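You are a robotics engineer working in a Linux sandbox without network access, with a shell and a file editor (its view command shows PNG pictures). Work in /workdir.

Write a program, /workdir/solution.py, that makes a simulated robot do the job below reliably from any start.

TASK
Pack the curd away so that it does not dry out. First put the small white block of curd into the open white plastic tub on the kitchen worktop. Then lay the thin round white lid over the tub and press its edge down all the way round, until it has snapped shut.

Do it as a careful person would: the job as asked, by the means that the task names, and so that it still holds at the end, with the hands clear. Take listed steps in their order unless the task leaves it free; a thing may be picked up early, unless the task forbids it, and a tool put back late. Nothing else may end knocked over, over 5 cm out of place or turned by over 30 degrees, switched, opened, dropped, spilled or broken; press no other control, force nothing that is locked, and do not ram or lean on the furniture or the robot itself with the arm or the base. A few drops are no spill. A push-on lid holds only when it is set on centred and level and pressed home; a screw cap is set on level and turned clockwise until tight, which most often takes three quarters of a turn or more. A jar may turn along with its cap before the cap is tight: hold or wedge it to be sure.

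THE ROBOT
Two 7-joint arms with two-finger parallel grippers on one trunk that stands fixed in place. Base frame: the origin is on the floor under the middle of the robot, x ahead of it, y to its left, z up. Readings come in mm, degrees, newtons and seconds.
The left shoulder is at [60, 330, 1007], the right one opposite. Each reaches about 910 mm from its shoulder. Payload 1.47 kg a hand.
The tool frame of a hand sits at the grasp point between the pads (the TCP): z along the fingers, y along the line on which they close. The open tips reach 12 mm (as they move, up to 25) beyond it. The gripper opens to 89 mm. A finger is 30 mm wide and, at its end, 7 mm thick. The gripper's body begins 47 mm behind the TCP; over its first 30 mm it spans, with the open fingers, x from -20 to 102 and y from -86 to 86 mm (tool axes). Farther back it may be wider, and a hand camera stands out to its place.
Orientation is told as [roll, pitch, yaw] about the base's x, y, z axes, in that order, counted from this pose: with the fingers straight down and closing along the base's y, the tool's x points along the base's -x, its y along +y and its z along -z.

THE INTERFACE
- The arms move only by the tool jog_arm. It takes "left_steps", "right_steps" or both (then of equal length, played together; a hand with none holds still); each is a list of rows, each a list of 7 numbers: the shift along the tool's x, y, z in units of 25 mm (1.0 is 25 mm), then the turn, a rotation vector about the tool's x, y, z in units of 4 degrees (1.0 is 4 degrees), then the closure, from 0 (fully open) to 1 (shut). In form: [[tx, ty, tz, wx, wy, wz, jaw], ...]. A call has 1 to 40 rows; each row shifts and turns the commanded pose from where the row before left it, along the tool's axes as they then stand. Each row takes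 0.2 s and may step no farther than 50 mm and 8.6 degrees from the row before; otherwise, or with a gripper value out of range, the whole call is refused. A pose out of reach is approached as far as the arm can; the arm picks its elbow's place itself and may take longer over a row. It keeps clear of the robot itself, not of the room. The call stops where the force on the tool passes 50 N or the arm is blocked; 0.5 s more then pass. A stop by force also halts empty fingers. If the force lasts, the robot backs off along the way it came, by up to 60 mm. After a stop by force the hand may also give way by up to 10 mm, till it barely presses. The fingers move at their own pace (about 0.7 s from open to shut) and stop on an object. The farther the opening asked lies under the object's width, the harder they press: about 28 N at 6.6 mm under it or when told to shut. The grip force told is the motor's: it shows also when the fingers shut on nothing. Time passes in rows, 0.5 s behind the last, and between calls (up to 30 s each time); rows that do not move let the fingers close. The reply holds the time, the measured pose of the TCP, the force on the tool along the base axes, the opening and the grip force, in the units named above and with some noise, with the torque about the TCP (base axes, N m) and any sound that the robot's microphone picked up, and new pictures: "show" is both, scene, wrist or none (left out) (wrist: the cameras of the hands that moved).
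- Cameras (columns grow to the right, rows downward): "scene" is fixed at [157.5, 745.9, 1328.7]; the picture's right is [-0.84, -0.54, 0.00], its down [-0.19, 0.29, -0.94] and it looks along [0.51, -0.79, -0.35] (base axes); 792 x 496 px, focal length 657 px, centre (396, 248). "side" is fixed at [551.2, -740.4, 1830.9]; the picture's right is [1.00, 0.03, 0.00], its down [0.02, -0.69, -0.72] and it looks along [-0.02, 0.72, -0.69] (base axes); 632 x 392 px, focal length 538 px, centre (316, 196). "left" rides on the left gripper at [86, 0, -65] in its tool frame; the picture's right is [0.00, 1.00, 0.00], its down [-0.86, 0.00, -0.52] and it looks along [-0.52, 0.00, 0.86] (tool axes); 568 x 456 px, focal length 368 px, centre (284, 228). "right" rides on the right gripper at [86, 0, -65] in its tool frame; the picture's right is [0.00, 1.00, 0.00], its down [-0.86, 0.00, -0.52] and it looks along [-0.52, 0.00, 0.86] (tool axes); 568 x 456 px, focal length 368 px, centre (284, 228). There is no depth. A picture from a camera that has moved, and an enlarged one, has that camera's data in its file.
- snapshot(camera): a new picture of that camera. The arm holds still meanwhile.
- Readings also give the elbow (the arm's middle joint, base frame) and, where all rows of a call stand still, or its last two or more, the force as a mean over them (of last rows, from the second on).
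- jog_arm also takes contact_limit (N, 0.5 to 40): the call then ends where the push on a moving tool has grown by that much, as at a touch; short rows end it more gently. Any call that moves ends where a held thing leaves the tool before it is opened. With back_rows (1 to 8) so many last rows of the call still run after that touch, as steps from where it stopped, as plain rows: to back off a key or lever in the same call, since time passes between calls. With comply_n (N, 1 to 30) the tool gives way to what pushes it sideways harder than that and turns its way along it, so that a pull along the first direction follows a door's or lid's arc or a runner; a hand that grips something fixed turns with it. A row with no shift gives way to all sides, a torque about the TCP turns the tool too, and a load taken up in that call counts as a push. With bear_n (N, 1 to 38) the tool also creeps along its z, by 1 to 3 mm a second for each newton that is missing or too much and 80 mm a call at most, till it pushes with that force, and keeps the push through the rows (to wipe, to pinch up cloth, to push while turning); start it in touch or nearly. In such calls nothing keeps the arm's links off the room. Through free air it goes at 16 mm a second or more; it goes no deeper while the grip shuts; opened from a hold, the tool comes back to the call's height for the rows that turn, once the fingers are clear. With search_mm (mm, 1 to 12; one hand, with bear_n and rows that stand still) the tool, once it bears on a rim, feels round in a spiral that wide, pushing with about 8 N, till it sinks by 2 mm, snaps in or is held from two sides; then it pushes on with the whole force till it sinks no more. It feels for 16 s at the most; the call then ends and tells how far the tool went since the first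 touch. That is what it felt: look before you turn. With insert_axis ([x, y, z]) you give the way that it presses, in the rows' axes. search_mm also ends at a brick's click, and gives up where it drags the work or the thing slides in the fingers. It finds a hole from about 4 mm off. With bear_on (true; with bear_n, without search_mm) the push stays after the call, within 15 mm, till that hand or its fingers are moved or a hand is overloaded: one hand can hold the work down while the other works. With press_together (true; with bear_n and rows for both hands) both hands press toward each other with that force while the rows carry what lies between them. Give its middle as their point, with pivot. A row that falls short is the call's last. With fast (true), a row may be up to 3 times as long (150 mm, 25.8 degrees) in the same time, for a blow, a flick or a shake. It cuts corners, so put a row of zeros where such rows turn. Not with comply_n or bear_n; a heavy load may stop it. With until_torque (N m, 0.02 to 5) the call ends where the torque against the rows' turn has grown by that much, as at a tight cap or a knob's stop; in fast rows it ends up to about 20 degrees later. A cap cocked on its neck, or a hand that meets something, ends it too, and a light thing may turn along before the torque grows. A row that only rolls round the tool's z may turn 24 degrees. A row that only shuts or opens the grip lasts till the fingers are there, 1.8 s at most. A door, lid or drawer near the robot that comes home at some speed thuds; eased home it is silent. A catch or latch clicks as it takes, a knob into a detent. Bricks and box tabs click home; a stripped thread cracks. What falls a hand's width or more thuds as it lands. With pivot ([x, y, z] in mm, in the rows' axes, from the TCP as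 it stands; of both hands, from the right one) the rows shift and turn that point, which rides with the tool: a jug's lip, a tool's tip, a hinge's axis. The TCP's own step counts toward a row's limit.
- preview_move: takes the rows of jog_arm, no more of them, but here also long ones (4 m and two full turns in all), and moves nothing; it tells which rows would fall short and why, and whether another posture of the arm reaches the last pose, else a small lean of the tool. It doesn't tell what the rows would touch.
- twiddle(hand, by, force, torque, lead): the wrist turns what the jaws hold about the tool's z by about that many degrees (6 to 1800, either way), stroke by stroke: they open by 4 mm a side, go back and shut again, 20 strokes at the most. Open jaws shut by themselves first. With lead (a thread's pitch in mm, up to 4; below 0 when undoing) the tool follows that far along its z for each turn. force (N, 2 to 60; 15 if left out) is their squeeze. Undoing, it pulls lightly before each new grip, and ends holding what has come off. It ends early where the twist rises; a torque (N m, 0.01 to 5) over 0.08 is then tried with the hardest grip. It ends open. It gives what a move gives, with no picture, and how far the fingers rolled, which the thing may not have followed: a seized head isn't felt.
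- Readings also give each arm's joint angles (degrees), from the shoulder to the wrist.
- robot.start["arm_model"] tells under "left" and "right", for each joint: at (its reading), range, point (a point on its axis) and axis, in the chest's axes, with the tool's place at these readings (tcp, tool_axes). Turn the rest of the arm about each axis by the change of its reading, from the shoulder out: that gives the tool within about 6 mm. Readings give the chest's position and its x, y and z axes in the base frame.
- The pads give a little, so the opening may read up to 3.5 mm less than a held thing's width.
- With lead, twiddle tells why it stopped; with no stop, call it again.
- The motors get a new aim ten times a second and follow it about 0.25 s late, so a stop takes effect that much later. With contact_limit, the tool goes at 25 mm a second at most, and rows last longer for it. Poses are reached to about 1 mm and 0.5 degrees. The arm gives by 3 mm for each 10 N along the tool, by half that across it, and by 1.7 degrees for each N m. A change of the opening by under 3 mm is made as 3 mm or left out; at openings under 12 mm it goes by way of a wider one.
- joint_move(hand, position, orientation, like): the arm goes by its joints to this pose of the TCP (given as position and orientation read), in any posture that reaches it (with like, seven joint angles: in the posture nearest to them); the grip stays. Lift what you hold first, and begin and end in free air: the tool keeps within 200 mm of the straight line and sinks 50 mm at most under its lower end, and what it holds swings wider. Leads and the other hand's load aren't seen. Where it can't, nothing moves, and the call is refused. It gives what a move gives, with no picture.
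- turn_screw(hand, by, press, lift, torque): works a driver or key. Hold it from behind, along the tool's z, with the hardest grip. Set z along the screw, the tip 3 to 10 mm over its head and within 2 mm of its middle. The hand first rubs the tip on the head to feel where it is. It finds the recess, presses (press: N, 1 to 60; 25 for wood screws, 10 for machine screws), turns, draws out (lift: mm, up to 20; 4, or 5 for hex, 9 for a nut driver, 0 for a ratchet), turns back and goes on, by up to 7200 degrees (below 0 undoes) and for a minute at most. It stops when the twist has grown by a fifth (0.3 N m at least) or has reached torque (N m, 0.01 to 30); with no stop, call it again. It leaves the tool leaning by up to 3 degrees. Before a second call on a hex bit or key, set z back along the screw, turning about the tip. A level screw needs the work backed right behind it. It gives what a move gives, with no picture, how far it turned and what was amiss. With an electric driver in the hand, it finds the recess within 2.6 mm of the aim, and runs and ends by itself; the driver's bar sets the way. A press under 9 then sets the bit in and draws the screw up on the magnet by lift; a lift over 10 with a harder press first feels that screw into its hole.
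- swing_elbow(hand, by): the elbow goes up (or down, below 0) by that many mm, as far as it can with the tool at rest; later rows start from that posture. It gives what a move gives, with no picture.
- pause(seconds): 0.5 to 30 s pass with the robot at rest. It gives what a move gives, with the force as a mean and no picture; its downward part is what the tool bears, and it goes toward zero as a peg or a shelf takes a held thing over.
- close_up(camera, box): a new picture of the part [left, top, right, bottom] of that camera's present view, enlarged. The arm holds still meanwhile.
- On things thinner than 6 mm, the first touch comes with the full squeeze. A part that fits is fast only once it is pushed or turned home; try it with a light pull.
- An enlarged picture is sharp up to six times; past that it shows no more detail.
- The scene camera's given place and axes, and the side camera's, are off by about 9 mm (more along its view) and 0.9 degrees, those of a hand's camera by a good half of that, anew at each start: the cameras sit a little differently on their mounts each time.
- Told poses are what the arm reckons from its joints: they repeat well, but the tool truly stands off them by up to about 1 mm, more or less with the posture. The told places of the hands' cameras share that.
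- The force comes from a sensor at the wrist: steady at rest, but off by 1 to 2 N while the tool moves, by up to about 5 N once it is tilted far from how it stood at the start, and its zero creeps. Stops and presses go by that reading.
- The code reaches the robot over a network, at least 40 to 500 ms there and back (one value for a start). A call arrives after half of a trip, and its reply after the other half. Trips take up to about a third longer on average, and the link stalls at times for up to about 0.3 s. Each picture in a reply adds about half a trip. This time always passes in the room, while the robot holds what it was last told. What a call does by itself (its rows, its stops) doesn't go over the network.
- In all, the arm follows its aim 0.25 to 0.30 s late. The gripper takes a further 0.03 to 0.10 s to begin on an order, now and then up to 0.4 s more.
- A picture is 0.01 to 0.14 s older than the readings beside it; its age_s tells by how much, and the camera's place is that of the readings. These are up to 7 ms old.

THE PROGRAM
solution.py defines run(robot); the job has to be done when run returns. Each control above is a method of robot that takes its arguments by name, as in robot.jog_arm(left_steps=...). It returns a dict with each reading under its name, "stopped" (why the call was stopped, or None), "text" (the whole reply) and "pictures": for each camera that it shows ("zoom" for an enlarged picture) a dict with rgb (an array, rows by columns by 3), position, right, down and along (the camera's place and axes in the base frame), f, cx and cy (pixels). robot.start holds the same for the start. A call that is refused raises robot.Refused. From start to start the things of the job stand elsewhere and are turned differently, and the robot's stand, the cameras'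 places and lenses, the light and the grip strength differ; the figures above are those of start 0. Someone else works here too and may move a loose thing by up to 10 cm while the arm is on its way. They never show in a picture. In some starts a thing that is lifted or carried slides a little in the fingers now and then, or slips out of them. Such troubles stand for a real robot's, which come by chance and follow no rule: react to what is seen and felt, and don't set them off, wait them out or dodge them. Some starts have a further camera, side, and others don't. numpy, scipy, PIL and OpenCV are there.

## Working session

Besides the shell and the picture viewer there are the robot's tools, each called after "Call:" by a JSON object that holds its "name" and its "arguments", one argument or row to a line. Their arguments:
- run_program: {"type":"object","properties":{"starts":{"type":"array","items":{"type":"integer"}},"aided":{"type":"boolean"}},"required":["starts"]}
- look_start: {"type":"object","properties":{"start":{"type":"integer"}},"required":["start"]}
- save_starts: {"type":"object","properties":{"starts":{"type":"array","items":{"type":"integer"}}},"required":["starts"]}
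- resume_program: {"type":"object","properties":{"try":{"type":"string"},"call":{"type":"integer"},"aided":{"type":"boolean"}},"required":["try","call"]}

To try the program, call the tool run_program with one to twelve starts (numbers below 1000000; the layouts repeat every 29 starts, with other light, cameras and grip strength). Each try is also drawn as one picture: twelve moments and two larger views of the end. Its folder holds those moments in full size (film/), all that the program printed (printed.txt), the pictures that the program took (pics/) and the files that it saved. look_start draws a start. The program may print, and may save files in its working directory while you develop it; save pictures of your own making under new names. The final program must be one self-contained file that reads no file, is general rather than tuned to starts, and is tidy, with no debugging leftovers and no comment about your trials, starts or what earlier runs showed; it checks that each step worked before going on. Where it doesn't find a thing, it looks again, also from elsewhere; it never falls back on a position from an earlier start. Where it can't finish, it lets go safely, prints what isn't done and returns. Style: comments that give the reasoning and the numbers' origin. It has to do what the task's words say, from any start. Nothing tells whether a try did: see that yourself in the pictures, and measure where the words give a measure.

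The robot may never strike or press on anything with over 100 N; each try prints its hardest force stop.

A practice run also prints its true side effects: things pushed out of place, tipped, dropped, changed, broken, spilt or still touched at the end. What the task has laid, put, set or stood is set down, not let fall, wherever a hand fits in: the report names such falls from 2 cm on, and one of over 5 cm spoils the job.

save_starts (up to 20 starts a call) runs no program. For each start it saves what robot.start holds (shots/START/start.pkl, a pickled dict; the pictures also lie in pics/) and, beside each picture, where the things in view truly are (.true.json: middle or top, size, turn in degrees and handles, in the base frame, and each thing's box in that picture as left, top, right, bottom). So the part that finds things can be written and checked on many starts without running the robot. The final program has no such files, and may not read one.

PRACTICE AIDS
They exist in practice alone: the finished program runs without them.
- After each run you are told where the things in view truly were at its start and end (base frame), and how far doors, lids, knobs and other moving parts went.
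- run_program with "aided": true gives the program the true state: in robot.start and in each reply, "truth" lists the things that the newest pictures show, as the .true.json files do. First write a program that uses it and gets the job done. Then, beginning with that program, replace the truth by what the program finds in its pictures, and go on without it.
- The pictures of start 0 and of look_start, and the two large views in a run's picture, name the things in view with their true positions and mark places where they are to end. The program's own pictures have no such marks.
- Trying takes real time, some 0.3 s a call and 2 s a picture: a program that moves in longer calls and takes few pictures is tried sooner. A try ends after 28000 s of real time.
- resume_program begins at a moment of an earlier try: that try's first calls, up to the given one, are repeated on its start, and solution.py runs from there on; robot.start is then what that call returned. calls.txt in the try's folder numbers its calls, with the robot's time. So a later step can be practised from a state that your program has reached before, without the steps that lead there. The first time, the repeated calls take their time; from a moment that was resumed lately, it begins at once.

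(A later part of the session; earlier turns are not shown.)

```bash
cd /workdir/dev; ls; wc -l p*.py; cat b.sh final.sh; cat p1_base.py
```

```text
C.pkl
L.pkl
LAY.pkl
P0.pkl
P1.pkl
R0.pkl
R1.pkl
b.sh
dbg.py
e1.py
e10.py
e11.py
e12.py
e13.py
e14.py
e15.py
e16.py
e17.py
e18.py
e19.py
e2.py
e20.py
e21.py
e22.py
e23.py
e24.py
e25.py
e26.py
e27.py
e28.py
e29.py
e3.py
e30.py
e4.py
e5.py
e6.py
e7.py
e8.py
e9.py
ed.py
end.sh
final.sh
last.sh
lay.py
lg.sh
lib.py
mk.sh
mont.py
p1_base.py
p2_robot.py
p3_vision.py
p4_find.py
p5_job.py
par.py
rs.py
sm.sh
t1.py
t10.py
t11.py
t12.py
t13.py
t14.py
t15.py
t16.py
t17.py
t18.py
t19.py
t2.py
t20.py
t21.py
t22.py
t23.py
t24.py
t25.py
t26.py
t27.py
t28.py
t29.py
t3.py
t30.py
t31.py
t32.py
t33.py
t34.py
t35.py
t36.py
t37.py
t38.py
t39.py
t4.py
t5.py
t6.py
t7.py
t8.py
t9.py
tl.py
x.sh
yaw.py
  285 p1_base.py
  247 p2_robot.py
  123 p3_vision.py
  189 p4_find.py
  741 p5_job.py
    1 par.py
 1586 total
#!/bin/bash
cd /workdir/dev; ./mk.sh p1_base.py p2_robot.py p3_vision.py p4_find.py p5_job.py dbg.py "$@"
#!/bin/bash
# the final program: no logging
cd /workdir/dev; cat p1_base.py p2_robot.py p3_vision.py p4_find.py p5_job.py | grep -vE '^\s*log\(' > ../solution.py; python3 -m py_compile ../solution.py && echo built; grep -nE '\blog\(|TRUTH|truth' ../solution.py | grep -v np.log
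"""Put the curd into the tub, lay the lid on and press it shut.

Plan
  1. Look down on the worktop, find the furniture, tub, lid and curd, and correct the mounts
     of the two hand cameras from several views of a circle of known size.
  2. Take the curd gently by its top and lower it as far into the tub as the hand fits.
  3. The lid is wider than the jaws: draw it over the worktop's edge, pinch it by its faces,
     hook its far edge over the tub's rim and draw the fingers out.
  4. Press across the lid until it snaps, then press its edge down all the way round.
Each step is checked by camera or touch and repeated from a fresh look if it failed.

Units are mm, degrees and newtons, in the base frame unless the tool frame is named.
"""
import contextlib
import functools
import itertools

import cv2
import numpy as np
from scipy.optimize import least_squares
from scipy.spatial.transform import Rotation

# Measured sizes of the things.
TOP = 830.0                       # height of the worktop
RIM = TOP + 122.0                 # height of the tub's rim
TUB_FLOOR = TOP + 4.0
TUB_R, TUB_FOOT_R = 67.0, 60.5    # outer radius at the rim and at the foot
LID_R, LID_H = 71.0, 9.7
LID_SEATED = RIM + 5.0            # the lid's top when its skirt hangs round the rim
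CURD_W, CURD_H = 53.5, 40.0       # a lumpy block, 55 by 52 in plan
CURD_R = 33.0                     # to its corners

OVERLAP = 30.0                    # the fingertips reach this far down the curd, well past its bulge
BITE = 10.0                       # how far they reach in over the lid's edge
LAID = RIM + 25.0                 # height of the pinch when laying: the lower finger, up to 15 mm thick, clears the rim
DIP = 9.0                         # from that height, this slope puts the lid's far edge down on the rim
OVERSHOOT = 6.0                   # it is lowered this far beyond the middle, so that the far skirt drops outside the rim
TWIST = 14.0                      # a lid that binds is turned this far either way
ASTRAY = 22.0                     # a tub that the robot has moved farther than this is slid back
CARRY = RIM + 35.0                # height of the underside of what is carried over the tub

OPEN = 89.0                       # widest opening of the jaws
CAMERA = np.array([86.0, 0.0, -65.0])              # a hand's camera in the tool frame
CAMERA_TILT = 31.2                                 # it looks this far from the tool's z, toward the fingers
WRIST = 270.0                                      # from the TCP back to the wrist
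STRETCHED = 22.0                                   # the elbow's reading when the arm is nearly straight
DOWN = np.diag([-1.0, 1.0, -1.0])                  # the tool's axes at orientation [0, 0, 0]
UP = np.array([0.0, 0.0, 1.0])
ANY_WAY = np.array([180, 135, 225, 90, 270, 0])    # turns of a downward hand from the line of reach, the easiest first
SEESAW = np.array([90, 270, 110, 70, 290, 250, 130, 50, 310, 230])    # those that put its fingers about in line with a bearing
NOTHING = np.zeros((0, 4))                         # the load of an empty hand
SIDE = {"left": 1, "right": -1}
OTHER = {"left": "right", "right": "left"}


class Failed(Exception):
    """A step could not be done; the message says why."""


class OutOfReach(Failed):
    """A hand or its camera cannot be brought to a place."""


# ---------------------------------------------------------------- geometry

def at(xy, z):
    return np.array([xy[0], xy[1], z], float)


def bearing(degrees):
    """Level unit vector(s) at this angle from the base's x."""
    a = np.radians(degrees)
    return np.stack([np.cos(a), np.sin(a), np.zeros_like(a)], -1)


def turn(vector):
    return Rotation.from_rotvec(vector, degrees=True).as_matrix()


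def turn_between(a, b):
    """Rotation vector, in a's axes, that takes the axes a to the axes b."""
    return Rotation.from_matrix(a.T @ b).as_rotvec(degrees=True)


def distance(a, b):
    """Distance in plan."""
    return float(np.hypot(a[0] - b[0], a[1] - b[1]))


def downward(yaw, lean=0.0, sideways=0.0):
    """Fingers down and the camera on the side opposite to the bearing `yaw`.

    `lean` swings the fingertips toward that bearing and keeps the closing line level;
    `sideways` swings them along the closing line.
    """
    return turn(UP * yaw) @ turn([sideways, 0, 0]) @ turn([0, -lean, 0]) @ DOWN


def level(heading, dip=0.0):
    """Fingers pointing along `heading`, `dip` below level, one over the other; camera on the left."""
    z = bearing(heading) * np.cos(np.radians(dip)) - UP * np.sin(np.radians(dip))
    x = bearing(heading + 90.0)
    return np.column_stack([x, np.cross(z, x), z])


def tip_reach(width):
    """How far the fingertips stand beyond the TCP. They swing on 55 mm links: 12 open, 25 nearly shut."""
    return np.sqrt(55.0 ** 2 - (width / 2 - 9.0) ** 2) - 30.0


PINCHED = np.array([0.0, 0.0, tip_reach(LID_H) - BITE + LID_R])    # the held lid's middle in the tool frame


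def fingertip(axes, width):
    """From the TCP to the middle of the fingertips' lowest edge (a finger is 30 mm wide)."""
    return axes @ [-15.0 * np.clip(axes[2, 0] / 0.05, -1, 1), 0.0, tip_reach(width)]


@functools.lru_cache(maxsize=64)
def hand_balls(width):
    """The hand as balls (x, y, z, radius) in the tool frame, measured from pictures of it."""
    tip, half = tip_reach(width), width / 2
    knuckle = np.array([48.0 + 0.37 * width, -46.0 - 0.0021 * width ** 2])
    root = np.array([half + 10, tip - 45])
    balls = []
    for s in (-1, 1):
        for x in (-11, 0, 11):
            balls += [(x, s * (half + 4), tip - 4, 4), (x, s * (half + 6), tip - 16, 6),
                      (x, s * (half + 6), tip - 30, 6)]
        balls += [(0, s * y, z, 7) for y, z in np.linspace(root, knuckle, 6)]
        balls += [(0, s * y, z, 8) for y, z in np.linspace(knuckle, (50, -80), 3)]
        balls += [(x, s * y, -57, 10) for x in (-13, 13) for y in (0, 21, 42)]
        balls += [(0, s * 22, -82, 30), (0, s * 17, -118, 35)]
        balls += [(-45, s * 8, z, 14) for z in (-91, -111)]           # box opposite the camera
    balls += [(0, 0, -155, 40), (0, 0, -195, 42)]                     # flange and wrist
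    balls += [(45, 0, -113, 7), (58, 0, -104, 7), (71, 0, -96, 7)]    # the camera's strut
    balls += [(92, 0, -74, 22), (100, 0, -84, 20)]                    # the camera
    return np.array(balls, float)


def lid_balls(centre):
    """The lid between level fingers as balls in the tool frame, thick enough to cover its sag."""
    ring = (LID_R - 8) * bearing(np.arange(0, 360, 20.0))[:, [0, 2, 1]]
    return np.column_stack([centre + np.vstack([ring, ring / 2]), np.full(36, 8.0)])


def placed(balls, position, axes):
    return np.column_stack([balls[:, :3] @ axes.T + position, balls[:, 3]])


class Arm:
    """Kinematics of one arm, from the model in robot.start."""

    def __init__(self, start, hand):
        model = start["arm_model"][hand]
        chest, origin = np.array(start["chest axes"]).T, np.array(start["chest position"])
        self.zero = np.array(model["at"])
        self.low, self.high = np.array(model["range"]).T
        self.points = np.array(model["point"]) @ chest.T + origin
        self.axes = np.array(model["axis"]) @ chest.T
        self.axes /= np.linalg.norm(self.axes, axis=1)[:, None]
        self.tcp = chest @ model["tcp"] + origin
        self.tool = chest @ np.array(model["tool_axes"]).T

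    def forward(self, joints):
        """The TCP, the tool's axes, and each joint's point and axis."""
        rotation, shift, points, axes = np.eye(3), np.zeros(3), [], []
        for step, point, axis in zip(turn(self.axes * (joints - self.zero)[:, None]),
                                     self.points, self.axes):
            points.append(rotation @ point + shift)
            axes.append(rotation @ axis)
            shift = shift + rotation @ (point - step @ point)
            rotation = rotation @ step
        return rotation @ self.tcp + shift, rotation @ self.tool, np.array(points), np.array(axes)

    def solve(self, position, axes, seed, relax=0):
        """Joint angles near `seed` for a pose, or None.

        For the first `relax` rounds the spare freedom lifts the elbow and keeps off the joints' ends.
        """
        joints, low, high = np.array(seed, float), self.low + 6, self.high - 6
        for k in range(relax + 25):
            tcp, tool, points, joint_axes = self.forward(joints)
            error = np.r_[(position - tcp) / 300, np.radians(tool @ turn_between(tool, axes))]
            if k >= relax and np.abs(error).max() < 0.002:
                return joints
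            jacobian = np.vstack([np.cross(joint_axes, tcp - points).T / 300, joint_axes.T])
            wish = np.zeros(7)
            if k < relax:
                wish[:3] = 0.3 * np.cross(joint_axes[:3], points[3] - points[:3])[:, 2] / 300
                wish += 0.02 * (np.maximum(low + 15 - joints, 0) - np.maximum(joints - high + 15, 0))
            for _ in range(2):    # a joint that would pass its end is left out on the second go
                inverse = jacobian.T @ np.linalg.inv(jacobian @ jacobian.T + 1e-3 * np.eye(6))
                step = np.degrees(inverse @ (error - jacobian @ wish) + wish)
                stuck = ((joints <= low) & (step < 0)) | ((joints >= high) & (step > 0))
                if not stuck.any():
                    break
                jacobian[:, stuck], wish[stuck] = 0, 0
            joints = np.clip(joints + step * min(1, 20 / (np.abs(step).max() + 1e-9)), low, high)
        return None

    def postures(self, position, axes):
        """Elbow-up postures for a pose: the wrist unflipped for a downward hand, flipped for a level one."""
        reach = position - self.points[0]
        if np.linalg.norm(position - WRIST * axes[:, 2] - self.points[1]) > 800:    # far out of reach
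            return []
        swing = np.degrees(np.arctan2(reach[1], reach[0])) * np.sign(self.axes[0, 2])
        flat = axes[2, 2] > -0.35
        found = []
        for twist, bend in [(-140, 70), (140, 70)] if flat else [(0, 70)]:
            seed = np.array([swing, 25, 0, 120 if flat else 95, twist, bend, 0], float)
            _, tool, _, joint_axes = self.forward(seed)
            roll = turn_between(tool, axes)[2] * np.sign(joint_axes[6] @ tool[:, 2])
            for last in [roll] if abs(roll) < 130 else [roll, -roll]:
                seed[6] = np.clip(last, -160, 160)
                joints = self.solve(position, axes, seed, relax=20)
                if joints is not None and joints[3] > STRETCHED + 6:
                    found.append(joints)
        return found

    def roll(self, joints):
        """Postures along half a turn of the hand about its fingers, the way that the last joint has room for."""
        return joints - np.outer(np.linspace(0, np.copysign(180, joints[6]), 13), np.eye(7)[6])

    def balls(self, joints):
        """Elbow, forearm and wrist as balls; the radii take in the motors' housings."""
        _, _, points, axes = self.forward(joints)
        elbow, wrist = points[3], points[5]
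        kink = wrist - axes[4] * ((wrist - elbow) @ axes[4]) * 0.75
        head = points[6] + axes[6] * ((wrist - points[6]) @ axes[6])
        return np.array([[*elbow, 75], [*wrist, 68], [*head, 55]]
                        + [[*p, 55] for p in np.linspace(kink, wrist, 5)[:-1]])


class Room:
    """What the hands must keep clear of. The robot stands square to the worktop.

    Three landmarks are found in the pictures: the worktop's front edge, the seam between its
    two slabs (the wire rack is fixed to the right one) and the side of the wooden crate (the
    stereo stands behind it). The furniture is measured from them.
    """

    def __init__(self, edge, crate, seam=None):
        self.edge, self.crate = edge, crate
        self.stereo = crate - 240                               # the stereo's right side
        self.end = -415.0 if seam is None else seam - 615       # the worktop's right end
        self.tub = None
        e, s, far = edge, self.stereo, 2000
        rack = far if seam is None else seam - 113
        self.worktop = np.array([[e - 1, far, -far, far, 0, TOP]], float)
        self.furniture = np.array([
            [e + 262, far, s - 3, far, TOP, 1168],                      # stereo
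            [e + 245, far, s + 12, far, 865, 965],                      # its cassette flaps
            [e + 235, far, s + 20, far, 995, 1045],                     # its knobs
            [e + 320, far, s, far, 1168, 1340],                         # what stands on it
            [e + 290, far, -far, rack, TOP, 1350],                      # wire rack
            [e + 250, far, -far, far, 1340, far],                       # wall cupboards
            [e - 17, e + 237, crate, far, TOP, 945],                    # crate
            [e - 17, e + 27, crate, crate + 40, TOP, 1002],             # its corner posts
            [e + 195, e + 237, crate, crate + 40, TOP, 1002],
            [e - 17, e + 237, crate + 380, crate + 420, TOP, 1002],
            [e - 40, far, -far, self.end - 30, 0, 1000],                # side table with baskets
            [-200, 135, -430, 430, 0, 742],                             # the robot's own stand
        ], float)

    def clearance(self, balls, tub=True, worktop=True):
        """Smallest gap between the balls and the room."""
        boxes = np.vstack([self.furniture, self.worktop]) if worktop else self.furniture
        p, r = balls[:, None, :3], balls[:, 3]
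        out = np.maximum(np.maximum(boxes[:, 0::2] - p, p - boxes[:, 1::2]), 0)
        gap = (np.linalg.norm(out, axis=2).min(1) - r).min()
        if tub and self.tub is not None:
            wall = np.interp(balls[:, 2], [TOP, RIM], [TUB_FOOT_R, TUB_R]) + 1
            radial = np.maximum(np.hypot(*(balls[:, :2] - self.tub).T) - wall, 0)
            gap = min(gap, (np.hypot(radial, np.maximum(balls[:, 2] - LID_SEATED, 0)) - r).min())
        return float(gap)


def wall_gap(balls):
    """Smallest gap between the balls and the wall of the open tub, with its axis at x = y = 0."""
    heights = np.minimum(balls[:, 2], RIM)
    wall = np.interp(heights, [TOP, RIM], [TUB_FOOT_R, TUB_R]) - 1.5
    return float((np.hypot(np.hypot(*balls[:, :2].T) - wall, balls[:, 2] - heights) - balls[:, 3]).min())
```

```bash
cd /workdir/dev; cat p2_robot.py p3_vision.py
```

```text
# ---------------------------------------------------------------- moving

class Hands:
    """The robot's controls as moves to poses, with the latest readings."""

    def __init__(self, robot):
        self.robot = robot
        self.state = dict(robot.start)
        self.arms = {hand: Arm(robot.start, hand) for hand in SIDE}
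        self.asked = {hand: OPEN for hand in SIDE}                # the opening last asked for
        self.load = {hand: NOTHING for hand in SIDE}              # what it holds, as balls in the tool frame
        self.mount = {hand: np.zeros(6) for hand in SIDE}         # correction of its camera
        self.zero = {hand: 0.0 for hand in SIDE}                  # the push that it reads in free air
        self.room = Room(edge=500.0, crate=200.0)                 # on the safe side, until it is seen
        self.snapped = False                                      # the lid has been heard to snap
        self.knocked = False                                      # the robot may have moved the tub since the last look

    def call(self, control, **arguments):
        reply = getattr(self.robot, control)(**arguments)
        self.state.update(reply)
        self.snapped |= any(line.startswith("heard") and "snap" in line
                            for line in reply["text"].splitlines())
        return reply

    def pose(self, hand):
        angles = self.state[hand + "_orientation"]
        return (np.array(self.state[hand + "_position"], float),
                Rotation.from_euler("xyz", angles, degrees=True).as_matrix() @ DOWN)

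    def joints(self, hand):
        return np.array(self.state[hand + "_joint angles"], float)

    def width(self, hand):
        return self.state[hand + "_gripper_width"]

    def squeeze(self, hand):
        """The grip force as a mean of three readings, since one alone is off by 0.3 N."""
        return np.mean([self.call("pause", seconds=0.5)[hand + "_finger_force"] for _ in range(3)])

    def holds(self, hand):
        """True while what the hand took is still between its fingers."""
        if len(self.load[hand]) > 0:
            if self.width(hand) < 5 or self.state[hand + "_finger_force"] < 0.7 and self.squeeze(hand) < 0.7:
                self.load[hand], self.knocked = NOTHING, True
        return len(self.load[hand]) > 0

    def check_held(self, hand):
        if not self.holds(hand):
            raise Failed(f"what the {hand} hand held slipped out")

    def shape(self, hand):
        balls = hand_balls(self.width(hand))
        return np.vstack([balls, self.load[hand]]) if self.holds(hand) else balls

    def closure(self, hand):
        return float(np.clip(1 - self.asked[hand] / OPEN, 0, 1))

    def grip(self, hand, width):
        if abs(width - self.asked[hand]) > 1:
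            self.asked[hand] = width
            self.call("jog_arm", **{hand + "_steps": [[0.0] * 6 + [self.closure(hand)]] * 3})

    def line(self, hand, position, axes=None, step=25.0, **options):
        """Straight to a pose, `step` mm a row. True if the move was stopped on the way."""
        for _ in range(4):
            start, now = self.pose(hand)
            spin = np.zeros(3) if axes is None else turn_between(now, axes)
            count = int(np.clip(np.ceil(max(np.linalg.norm(position - start) / step,
                                            np.linalg.norm(spin) / 6.0)), 1, 39))
            rows = []
            for _ in range(count):
                shift = now.T @ (position - start) / count
                rows.append([*map(float, shift / 25), *map(float, spin / count / 4), self.closure(hand)])
                now = now @ turn(spin / count)
            rows.append([0.0] * 6 + [self.closure(hand)])
            stopped = self.call("jog_arm", **{hand + "_steps": rows}, **options)["stopped"]
            if not self.load_shifted(hand, stopped):
                return bool(stopped)
        return True

    def load_shifted(self, hand, stopped):
        """True if a move was stopped only because the load shifted between the pads, so that it may go on."""
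        if "left the tool" not in str(stopped):
            return False
        self.call("pause", seconds=0.5)
        if len(self.load[hand]) > 0:
            self.check_held(hand)
        return True

    def move(self, hand, position, axes=None, step=25.0, within=3.0):
        """A straight move through free air, which has to arrive."""
        for _ in range(3):
            if self.line(hand, position, axes, step):
                break
            if np.linalg.norm(self.pose(hand)[0] - position) < within:
                return
        raise Failed(f"the {hand} hand did not get where it was sent")

    def shift(self, hand, by, step=15.0, **options):
        return self.line(hand, self.pose(hand)[0] + by, step=step, **options)

    def touch_down(self, hand, position, axes):
        """Come down slowly on something that is expected under this pose. True if it was met."""
        self.move(hand, position + 14 * UP, axes)
        self.zero[hand] = -axes[:, 2] @ self.call("pause", seconds=0.5)[hand + "_contact_force"]
        return self.line(hand, position - 8 * UP, axes, step=1.0, contact_limit=2.0)

    def rub(self, hand, goal, axes, force, step):
        """After touch_down: go on level to this place, bearing down with `force`."""
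        bear = float(max(force + self.zero[hand], 1.0))
        self.line(hand, at(goal, self.pose(hand)[0][2]), axes, step, bear_n=bear)

    def gap(self, hand, joints, shape=None, **what):
        """Smallest gap between the room and the arm with its hand, in this posture."""
        arm = self.arms[hand]
        shape = self.shape(hand) if shape is None else shape
        return min(self.room.clearance(placed(shape, *arm.forward(joints)[:2]), **what),
                   self.room.clearance(arm.balls(joints)))

    def posture(self, hand, position, axes, margin=20.0, shape=None):
        """The posture with the highest elbow that keeps `margin` from the room, or None."""
        arm = self.arms[hand]
        shape = self.shape(hand) if shape is None else shape
        if self.room.clearance(placed(shape, position, axes)) <= margin:
            return None
        free = [q for q in arm.postures(position, axes) if self.gap(hand, q, shape) > margin]
        return max(free, key=lambda q: arm.forward(q)[2][3, 2], default=None)

    def sweep(self, hand, joints, positions, shape=None, axes=None, **what):
        """Smallest gap while the tool goes from this posture straight through the positions; -1 if it cannot.

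        On the first leg it turns to `axes`, if they are given.
        """
        arm = self.arms[hand]
        start, now = arm.forward(joints)[:2]
        spin, least = np.zeros(3) if axes is None else turn_between(now, axes), np.inf
        for end in positions:
            count = int(max(np.linalg.norm(end - start) / 20, np.linalg.norm(spin) / 10)) + 1
            for position in np.linspace(start, end, count + 1)[1:]:
                now = now @ turn(spin / count)
                joints = arm.solve(position, now, joints)
                if joints is None or joints[3] < STRETCHED:
                    return -1.0
                least = min(least, self.gap(hand, joints, shape, **what))
            start, spin = end, np.zeros(3)
        return least

    def route(self, hand, joints, barred):
        """Postures that lead to this one through free air, by way of a higher or nearer place if need be.

        `barred` lists pairs of postures between which the robot has refused to go.
        """
        arm, now = self.arms[hand], tuple(self.joints(hand))

        def detours(q):
            position, axes = arm.forward(q)[:2]
            for x, z in ((position[0] - 25, position[2] + 70), (position[0] - 50, 1070),
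                         (self.room.edge + 130, 1070), (self.room.edge - 60, 1130)):
                aside = arm.solve(np.array([min(position[0], x), position[1], max(position[2], z)]), axes, q)
                if aside is not None:
                    yield tuple(aside)

        @functools.cache
        def gap(a, b):
            """The smallest gap on a leg; it counts as wide if it is hardly less than at an end."""
            if any(np.abs(np.subtract((a, b), leg)).max() < 15 for leg in barred):
                return -1.0
            gaps = [self.gap(hand, q) for q in np.linspace(a, b, 25)]
            return np.inf if min(gaps) > min(gaps[0], gaps[-1]) - 2 else min(gaps)

        stops = [*detours(np.array(now)), *list(detours(joints))[::-1]]
        if barred:    # a long swing is easier in two halves
            stops.append(tuple((now + joints) / 2))
        stops = [q for q in stops if self.gap(hand, np.array(q)) > 12]
        for margin, count in itertools.product((20.0, 10.0), range(5)):
            for route in itertools.combinations(stops, count):
                route += (tuple(joints),)
                if all(gap(a, b) > margin for a, b in zip((now,) + route, route)):
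                    return route
        raise Failed(f"no free way for the {hand} arm")

    def transfer(self, hand, joints):
        """To a posture in free air, by the joints."""
        barred = []
        for _ in range(6):
            if np.abs(joints - self.joints(hand)).max() < 1:
                return
            for stop in self.route(hand, joints, barred):
                position, axes = self.arms[hand].forward(np.array(stop))[:2]
                angles = Rotation.from_matrix(axes @ DOWN).as_euler("xyz", degrees=True)
                try:
                    stopped = self.call("joint_move", hand=hand, position=position.tolist(),
                                        orientation=angles.tolist(), like=[*map(float, stop)])["stopped"]
                except self.robot.Refused:
                    barred.append((self.joints(hand), stop))
                    break
                if self.load_shifted(hand, stopped):
                    break
                if stopped:
                    raise Failed(f"the {hand} arm was stopped on its way")
            else:
                return
        raise Failed(f"the robot finds no way for the {hand} arm")

    def back_off(self, hand):
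        """Into free air after a step went wrong: straight up over the tub, elsewhere back along the fingers."""
        position, axes = self.pose(hand)
        if position[2] < RIM + 50 and position[0] > self.room.edge - 70:
            in_tub = self.room.tub is not None and distance(position, self.room.tub) < 45 and axes[2, 2] < -0.5
            if in_tub or self.holds(hand) and position[2] > RIM:
                self.shift(hand, (RIM + (85 if in_tub else 50) - position[2]) * UP)
            elif not self.holds(hand) or axes[2, 2] < -0.5:
                self.shift(hand, -70 * axes[:, 2])

    def park(self, hand):
        """Out of the other hand's way, beside the robot and short of the worktop."""
        position = np.array([400.0, 450.0 * SIDE[hand], 1190.0])
        if np.linalg.norm(self.pose(hand)[0] - position) > 20:
            self.transfer(hand, self.arms[hand].postures(position, downward(180, -20))[0])

    def picture(self, hand):
        return View(self.call("snapshot", camera=hand)["pictures"][hand], self.mount[hand], self.shape(hand))

    def azimuth(self, hand, point):
        reach = point[:2] - self.arms[hand].points[1, :2]
        return float(np.degrees(np.arctan2(reach[1], reach[0])))

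    def look(self, hand, point, height=280.0, swing=0.0, slant=0.0, around=0.0):
        """A picture of `point` from `height` above it.

        The camera leans back by `slant`, or as much more as the room and the reach demand;
        `swing` turns the hand about the line of sight, `around` takes it round the point.
        """
        shape = self.shape(hand) if self.holds(hand) else hand_balls(OPEN)
        for more, higher in itertools.product((0, 8, 16, 24, 32, 40), (0, 70)):
            for toward in (self.azimuth(hand, point) + around, 0.0):
                tip = turn(-(slant + more) * bearing(toward + 90))
                axes = tip @ downward(180 + toward + swing, -CAMERA_TILT)
                joints = self.posture(hand, point + (height + higher) * tip @ UP - axes @ CAMERA, axes, 20.0, shape)
                if joints is not None:
                    self.transfer(hand, joints)
                    if not self.holds(hand):    # open fingers leave the middle of the picture free
                        self.grip(hand, OPEN)
                    return self.picture(hand)
        raise OutOfReach(f"the {hand} camera cannot be brought over {np.round(point[:2])}")


# ---------------------------------------------------------------- seeing

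class View:
    """A picture with its camera; `mount` (a shift and a turn in the camera's axes) corrects the told place."""

    def __init__(self, picture, mount, hand):
        self.picture, self.hand = picture, hand    # `hand`: the balls of the hand and its load
        told = np.array([picture["right"], picture["down"], picture["along"]], float)
        self.position = picture["position"] + mount[:3] @ told
        self.axes = turn(mount[3:]).T @ told
        self.f, self.centre = picture["f"], np.array([picture["cx"], picture["cy"]])
        self._colours = None

    def remounted(self, mount):
        return View(self.picture, mount, self.hand)

    def colours(self):
        """The picture, smoothed, plus 12 to damp the grain in the dark; NaN where the fingers are."""
        if self._colours is None:
            image = cv2.GaussianBlur(self.picture["rgb"].astype(np.float32), (0, 0), 0.7) + 12
            fingers = np.zeros(image.shape[:2], np.uint8)
            sight = turn([0, -CAMERA_TILT, 0]) @ turn([0, 0, 90])
            for (x, y, z), r in zip((self.hand[:, :3] - CAMERA) @ sight, self.hand[:, 3]):
                if z > 40:    # 6 mm are added for the error of the mount
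                    u, v = self.centre + self.f * np.array([x, y]) / z
                    cv2.circle(fingers, (int(u), int(v)), int(self.f * (r + 6) / z), 1, -1)
            image[fingers > 0] = np.nan
            self._colours = image
        return self._colours

    def pixel(self, points):
        local = (points - self.position) @ self.axes.T
        return self.centre + self.f * local[..., :2] / np.maximum(local[..., 2:], 1.0)

    def on_plane(self, pixels, z):
        rays = np.concatenate([(pixels - self.centre) / self.f, np.ones_like(pixels[..., :1])], -1) @ self.axes
        return self.position + rays * ((z - self.position[2]) / rays[..., 2])[..., None]

    def sample(self, points):
        """The colours where a grid of points shows; NaN where it does not."""
        pixels = (self.pixel(points) - 0.5).astype(np.float32)
        return cv2.remap(self.colours(), pixels[..., 0], pixels[..., 1], cv2.INTER_LINEAR,
                         borderValue=(np.nan,) * 3)

    def plan(self, z, xs, ys):
        """The picture as a map of the plane at height z: rows along x, columns along y."""
        x, y = np.meshgrid(xs, ys, indexing="ij")
        return self.sample(np.stack([x, y, np.full_like(x, z)], -1))


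def brightness(colours):
    """On a log scale, so that differences do not depend on the light."""
    return np.log(colours.mean(-1))


class Ring:
    """A level circle fitted to the outline of the lid, or of the tub's rim or foot.

    `share` is the part of the round on which the outline was found, `scale` its size over the true
    size (more than 1: it is nearer to the camera than thought).
    """

    def __init__(self, view, centre, radius, z):
        self.view, self.centre, self.scale, self.share = view, np.array(centre[:2], float), 1.0, 0.0
        around = bearing(np.arange(0, 360, 3.0))
        play = 0.002 if radius == TUB_FOOT_R else 0.08    # a short arc does not tell its size
        for band in (7.0, 4.0, 2.5):
            heights = np.full(len(around), float(z))
            if radius == LID_R:    # where the lid's skirt faces the camera, its foot is the outline
                facing = around @ (view.position - at(self.centre, z)) > radius
                heights -= np.where(facing, LID_H, 1.0)
            offsets = np.arange(-band, band + 0.01, 0.25)
            points = at(self.centre, 0) + around[:, None] * (radius * self.scale + offsets)[:, None]
            points[..., 2] = heights[:, None]
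            slope = np.nan_to_num(np.gradient(brightness(view.sample(points)), 0.25, axis=1))
            slope = cv2.GaussianBlur(slope, (0, 0), 1.5, sigmaY=0.5)
            # White things end in a fall of brightness. The tub's rim may instead show as a
            # rise, 1 mm farther in, against its own shaded inside.
            strength = np.maximum(-slope, 0.6 * slope) if radius == TUB_R else -slope
            best, rows = strength.argmax(1), np.arange(len(around))
            good = (strength[rows, best] > 0.015) & (best > 0) & (best < len(offsets) - 1)
            if radius == TUB_FOOT_R:    # only the side that faces the camera shows
                good &= around @ (view.position - at(self.centre, z)) > radius + 30
            if good.sum() < 20:
                self.share = 0.0
                return
            self.pixels = view.pixel(points[rows, best])[good]
            self.radii = (radius - 1.0 * (slope[rows, best] > 0))[good]
            self.heights = heights[good]
            fit = least_squares(lambda g: self.misfit(view, g[:2], g[2]), [*self.centre, self.scale],
                                bounds=([-np.inf, -np.inf, 1 - play], [np.inf, np.inf, 1 + play]),
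                                x_scale=[1, 1, 0.015], loss="cauchy", f_scale=1.0)
            self.centre, self.scale = fit.x[:2], fit.x[2]
            self.share = float((np.abs(fit.fun) < 1.2).sum() / len(around))

    def misfit(self, view, centre, scale=1.0):
        return np.hypot(*(view.on_plane(self.pixels, self.heights)[:, :2] - centre).T) - self.radii * scale


def find_ring(view, radius, z, near, within, beyond=0.0):
    """The best circle of this radius at height z whose centre is `beyond` to `within` mm from `near`."""
    cell, half = 2.0, within + radius + 10
    xs, ys = (np.arange(c - half, c + half, cell) for c in near[:2])
    image = brightness(view.plan(z - (LID_H / 2 if radius == LID_R else 0), xs, ys))
    gx, gy = (np.nan_to_num(g) for g in np.gradient(image))
    # Every edge votes with its direction, doubled so that its sign does not matter; faint edges vote less.
    slope = gx + 1j * gy
    votes = slope ** 2 / (np.abs(slope) ** 2 + 0.02 ** 2)
    span = np.arange(-int(radius / cell) - 3, int(radius / cell) + 4) * cell
    spoke = span[:, None] + 1j * span[None, :]
    kernel = np.exp(-((np.abs(spoke) - radius) / 2.5) ** 2) * np.exp(2j * np.angle(spoke))
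    score = sum(cv2.filter2D(part(votes).astype(np.float32), -1, part(kernel).astype(np.float32),
                             borderType=cv2.BORDER_CONSTANT) for part in (np.real, np.imag))
    away = np.hypot(xs[:, None] - near[0], ys[None, :] - near[1])
    score[(away > within) | (away < beyond)] = -np.inf
    rings = []
    for _ in range(3):
        i, j = np.unravel_index(score.argmax(), score.shape)
        rings.append(Ring(view, (xs[i], ys[j]), radius, z))
        score[max(i - 3, 0):i + 4, max(j - 3, 0):j + 4] = -np.inf
    return max(rings, key=lambda ring: ring.share)
```

```bash
cd /workdir/dev; cat p4_find.py dbg.py
```

```text
def fit_mount(rings):
    """The camera's mount that makes several views of one circle agree, and the worst view's misfit."""
    def misfits(guess):
        return [ring.misfit(ring.view.remounted(guess[:6]), guess[6:]) for ring in rings]

    def residuals(guess):
        # A view is good to about 0.5 mm, however many points it has; the mount is told to 5 to 8 mm and 0.5 degrees.
        views = [np.arcsinh(m / 1.5) * 1.5 / (0.5 * np.sqrt(len(m) / 2)) for m in misfits(guess)]
        return np.concatenate(views + [guess[:3] / [5.0, 5.0, 8.0], guess[3:6] / 0.5])

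    best = least_squares(residuals, np.r_[np.zeros(6), rings[0].centre]).x
    return best[:6], max(np.median(np.abs(m)) for m in misfits(best))


def tint(colours):
    """Red against green and blue against green, on a log scale: the same in light and shade."""
    logs = np.log(colours)
    return logs[..., [0, 2]] - logs[..., [1]]


def find_edge(view, near, within, ys):
    """The x of the worktop's front edge, where its grey gives way to the floor, or None."""
    xs = np.arange(near - within, near + within + 20, 0.5)
    colours = view.plan(TOP, xs, ys)
    if np.isfinite(colours[-30:, :, 0]).mean() < 0.2:
        return None
    grey = np.nanmedian(tint(colours[-30:]), axis=(0, 1))
    seen = np.isfinite(colours[..., 0])
    like = np.linalg.norm(np.nan_to_num(tint(colours)) - grey, axis=-1) < 0.11
    votes = ((like & seen).sum(1) - 0.5 * seen.sum(1)) / len(ys)
    # The edge is the cut that leaves the most grey behind it and the least before it.
    cut = np.cumsum(votes).argmin()
    if not 8 < cut < len(xs) - 30 or votes[cut - 8:cut].mean() > -0.1:
        return None
    return float(xs[cut])


def find_crate(view, edge):
    """The y of the crate's side, the first orange wood left of the worktop's middle, or of the view's end."""
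    ys = np.arange(100.0, 700.0, 2.0)
    colours = view.plan(TOP, np.arange(edge + 50, edge + 200, 2.0), ys)
    shades = tint(colours)
    grey = np.nanmedian(shades[:, ys < 220], axis=(0, 1))
    wood = (shades - grey) @ [1, -1] > 0.18
    blocked = wood.mean(0) + np.isnan(colours[..., 0]).mean(0) > 0.7
    return float(ys[blocked.argmax()] if blocked.any() else ys[-1])


def find_seam(views, edge, crate):
    """The y of the groove that runs from the worktop's edge to the wall, or None."""
    xs, ys = np.arange(edge + 10, edge + 260, 4.0), np.arange(-200.0, crate - 30, 0.5)
    scores = []
    for view in views:
        image = brightness(view.plan(TOP, xs, ys))
        groove = np.nan_to_num(np.minimum(np.roll(image, 6, 1), np.roll(image, -6, 1)) - image)
        scores.append((cv2.dilate(groove, np.ones((1, 5), np.uint8)) > 0.04).mean(0))
    score = np.max(scores, 0)
    return float(ys[score.argmax()]) if score.max() > 0.35 else None


def silhouette(view, z, xs, ys, rounds):
    """Which cells of a plan at height z are covered by the hull of these (centre, radius, height) circles."""
    points = np.vstack([at(c, h) + r * bearing(np.arange(0, 360, 10.0)) for c, r, h in rounds])
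    flat = view.on_plane(view.pixel(points), z)
    cells = np.column_stack([(flat[:, 1] - ys[0]) / (ys[1] - ys[0]), (flat[:, 0] - xs[0]) / (xs[1] - xs[0])])
    hull = cv2.convexHull(np.clip(cells, -1e4, 1e4).round().astype(np.int32))
    return cv2.fillConvexPoly(np.zeros((len(xs), len(ys)), np.uint8), hull, 1) > 0


def block_reach(view, centre, yaw, ways):
    """How far a curd-sized block at this place seems to reach along each way, on the plane through its middle."""
    corners, z = np.array(list(itertools.product((-1, 1), repeat=3)), float), TOP + CURD_H / 2
    body = np.vstack([corners * [CURD_W / 2 - 4, CURD_W / 2 - 4, CURD_H / 2 - 7],
                      corners * [CURD_W / 2 - 11, CURD_W / 2 - 11, CURD_H / 2],
                      bearing(np.arange(0, 360, 90.0)) * CURD_W / 2])
    return ((view.on_plane(view.pixel(at(centre, z) + body @ turn(UP * yaw).T), z)[:, :2] - centre) @ ways.T).max(0)


def fit_block(view, outline):
    """Centre, turn and misfit of the curd-sized block whose outline is nearest to this one."""
    ways = bearing(np.arange(0, 360, 10.0))[:, :2]
    middle, fits = (outline.max(0) + outline.min(0)) / 2, []
    for yaw in range(0, 90, 3):
        gap = ((outline - middle) @ ways.T).max(0) - block_reach(view, middle, yaw, ways)
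        shift = 2 * gap @ ways / len(ways)
        rest = gap - ways @ shift
        fits.append((np.hypot(rest.std(), 0.5 * rest.mean()), yaw, middle + shift))
    misfit, yaw, centre = min(fits, key=lambda fit: fit[0])
    return centre, float(yaw), float(misfit)


def trace_outline(view, centre, z):
    """The closed line round `centre` along which the brightness falls most sharply, shaded flanks included."""
    ways, radii = bearing(np.arange(0, 360, 5.0)), np.arange(18.0, 52.0, 0.5)
    points = at(centre, z) + ways[:, None] * radii[:, None]
    fall = np.nan_to_num(-np.gradient(brightness(view.sample(points)), axis=1))
    gain = np.sqrt(np.maximum(fall - cv2.blur(fall, (17, 1)), 0))    # sharp steps count, slopes do not
    cost = 0.015 * np.abs(radii[:, None] - radii) ** 1.5
    total, links = np.zeros(len(radii)), []
    for row in np.tile(gain, (3, 1)):    # three times round, so that the middle lap closes on itself
        links.append((total - cost).argmax(1))
        total = (total - cost).max(1) + row
    path = [total.argmax()]
    for link in links[:0:-1]:
        path.append(link[path[-1]])
    return points[np.arange(len(ways)), path[::-1][len(ways):2 * len(ways)], :2]


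def outline_step(view, centre, outline):
    """The fall of brightness across an outline that 70 % of it reach; only the curd has a sharp one all round."""
    out = (outline - centre) / np.linalg.norm(outline - centre, axis=1)[:, None]
    sides = np.insert(outline + np.array([-3, 3])[:, None, None] * out, 2, TOP + CURD_H / 2, axis=2)
    inner, outer = brightness(view.sample(sides))
    return np.percentile(np.nan_to_num(inner - outer, nan=0.2), 30)


def find_curd(view, room, lid):
    """Centre, turn and outline of the best curd-like bright patch on the worktop, or None."""
    z, cell = TOP + CURD_H / 2, 3.0
    xs, ys = np.arange(room.edge - 60, room.edge + 500, cell), np.arange(-560.0, room.crate + 60, cell)
    colours = cv2.GaussianBlur(view.plan(z, xs, ys), (3, 3), 1.0)
    x, y = np.meshgrid(xs, ys, indexing="ij")
    free = np.isfinite(colours[..., 0]) & (x > room.edge + 5) & (y < room.crate)
    free &= (x < room.edge + 285) | (y < room.stereo + 15)
    if room.tub is not None:
        free &= ~silhouette(view, z, xs, ys, [(room.tub, TUB_FOOT_R + 7, TOP), (room.tub, TUB_R + 7, RIM)])
    if lid is not None:
        free &= ~silhouette(view, z, xs, ys, [(lid, LID_R + 7, TOP), (lid, LID_R + 7, TOP + LID_H)])
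    if free.sum() < 700:
        return None
    pale = np.linalg.norm(np.nan_to_num(tint(colours)) - np.median(tint(colours[free]), 0), axis=-1) < 0.2
    image = np.where(free & pale, brightness(colours), np.nan)

    def ring(radius):
        """For each cell, the brightness at twelve places round it, in rising order; unseen ones last."""
        steps = np.round(radius / cell * bearing(np.arange(0, 360, 30.0))[:, :2]).astype(int)
        return np.sort([np.roll(image, step, (0, 1)) for step in steps], 0)

    # The curd is a third brighter than the grey worktop: most of its top outshines most of its surround.
    inside, outside = ring(13.0), ring(46.0)
    seen = np.isfinite(outside).sum(0)
    contrast = inside[3] - np.take_along_axis(outside, (seen * 0.75).astype(int)[None], 0)[0]
    contrast = np.where((seen >= 4) & np.isfinite(inside[8]), contrast, 0)
    found = []
    for _ in range(4):
        best, peak = contrast.argmax(), contrast.max()
        if peak < 0.15:
            break
        near = np.hypot(x - x.flat[best], y - y.flat[best]) < 35
        centre = np.array([grid[near & (contrast > 0.7 * peak)].mean() for grid in (x, y)])
        for _ in range(2):
            outline = trace_outline(view, centre, z)
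            centre, yaw, misfit = fit_block(view, outline)
        step = outline_step(view, centre, outline)
        if misfit < 4.5 and step > 0.15:
            found.append((misfit - 5 * peak - 3 * step, (centre, yaw, outline)))
        contrast[near] = 0
    return min(found, key=lambda fit: fit[0])[1] if found else None


def curd_is_at(view, centre, yaw):
    """True if, nearly all round the outline that the curd would have there, it is brighter inside than outside."""
    ways = bearing(np.arange(0, 360, 10.0))
    reach = block_reach(view, centre, yaw, ways[:, :2])
    inner, outer = brightness(view.sample(at(centre, TOP + CURD_H / 2) + ways * (reach + [[-14], [6]])[..., None]))
    log('curd_is_at', np.round(np.nanpercentile(inner - outer, [10, 25, 50]), 2), np.isfinite(inner - outer).sum())
    return np.nanpercentile(inner - outer, 25) > 0.1


def disc(view, centre, radius, z):
    """Brightness on a 1 mm grid over a level disc; NaN outside it."""
    span = np.arange(-radius, radius + 1.0)
    image = brightness(view.plan(z, centre[0] + span, centre[1] + span))
    return np.where(np.hypot(span[:, None], span) <= radius, image, np.nan)


def is_covered(view, centre):
    """True if an even surface lies at the height of the rim; an open tub is shaded inside."""
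    low, high = np.nanpercentile(disc(view, centre, 55, RIM), [10, 90])
    return high - low < 0.2


def floor_relief(view, centre):
    """How uneven the middle of the tub's floor looks. Bare, it is smooth; the curd shows its outline."""
    image = disc(view, centre, 44, TUB_FLOOR + CURD_H / 2)
    fine, coarse = (cv2.GaussianBlur(image, (k, k), sigma) for k, sigma in ((5, 1.2), (13, 3.5)))
    return float(np.nanpercentile(np.abs(fine - coarse), 93))


# ---- development logging (not part of the final program)
import pickle, json, sys, time as _time
LOG = open('log.txt', 'w')
TRUTH = {}
def log(*a):
    print(*a, file=LOG, flush=True)
def _f(v): return ','.join('%.1f' % x for x in v)
_call = Hands.call
_N = [0]
def _logged(self, control, **a):
    _N[0] += 1
    try:
        r = _call(self, control, **a)
    except self.robot.Refused as e:
        log(_N[0], control, 'REFUSED', str(e)[:300]); _N[0] -= 1; raise
    for t in r.get('truth', []): TRUTH[t['name']] = t
    hs = [h for h in SIDE if a.get('hand') == h or a.get('camera') == h or h + '_steps' in a]
    who = '>'.join(reversed([f for f in [sys._getframe(k).f_code.co_name for k in (1, 2, 3)] if f not in ('jog',)]))
    tr = ' | '.join('%s %s t%s y%s' % (t['name'][-3:], _f(t['centre']), t['tilt'], t['yaw']) for t in r.get('truth', []) if t['name'] in ('curd block', 'cream tub', 'cream tub cap'))
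    r0, r = r, {**self.state, 'stopped': None, **r}
    for h in hs:
        log(_N[0], who, h[0], 't%.0f' % r['time'], 'p', _f(r[h + '_position']), 'o', _f(r[h + '_orientation']), 'F', _f(r[h + '_contact_force']), 'w', r[h + '_gripper_width'], 'ff', r[h + '_finger_force'], 'STOP' if r['stopped'] else '', '|', tr)
        if control == 'joint_move':
            log('     q', _f(r[h + '_joint angles']), 'dq %.1f' % np.abs(np.array(r[h + '_joint angles']) - a['like']).max())
    ex = [l for l in r['text'].split('\n') if not l.startswith(('left_', 'right_', 'time', 'chest', 'truth')) and 'joints allow' not in l and 'as much as was asked' not in l and l.strip()]
    if ex and control != 'snapshot': log('   >>', [e[:200] for e in ex])
    if control == 'snapshot':
        h = a['camera']
        pickle.dump(dict(picture=r['pictures'][h], hand=h, shape=self.shape(h), room=(self.room.edge,self.room.crate,self.room.end,self.room.tub), lid=self.lid, curd=self.curd, mount=self.mount.get(h), truth=dict(TRUTH), who=who, pose=self.pose(h) if h in SIDE else None), open('v%03d.pkl' % _N[0], 'wb'))
    return r0
Hands.call = _logged
```

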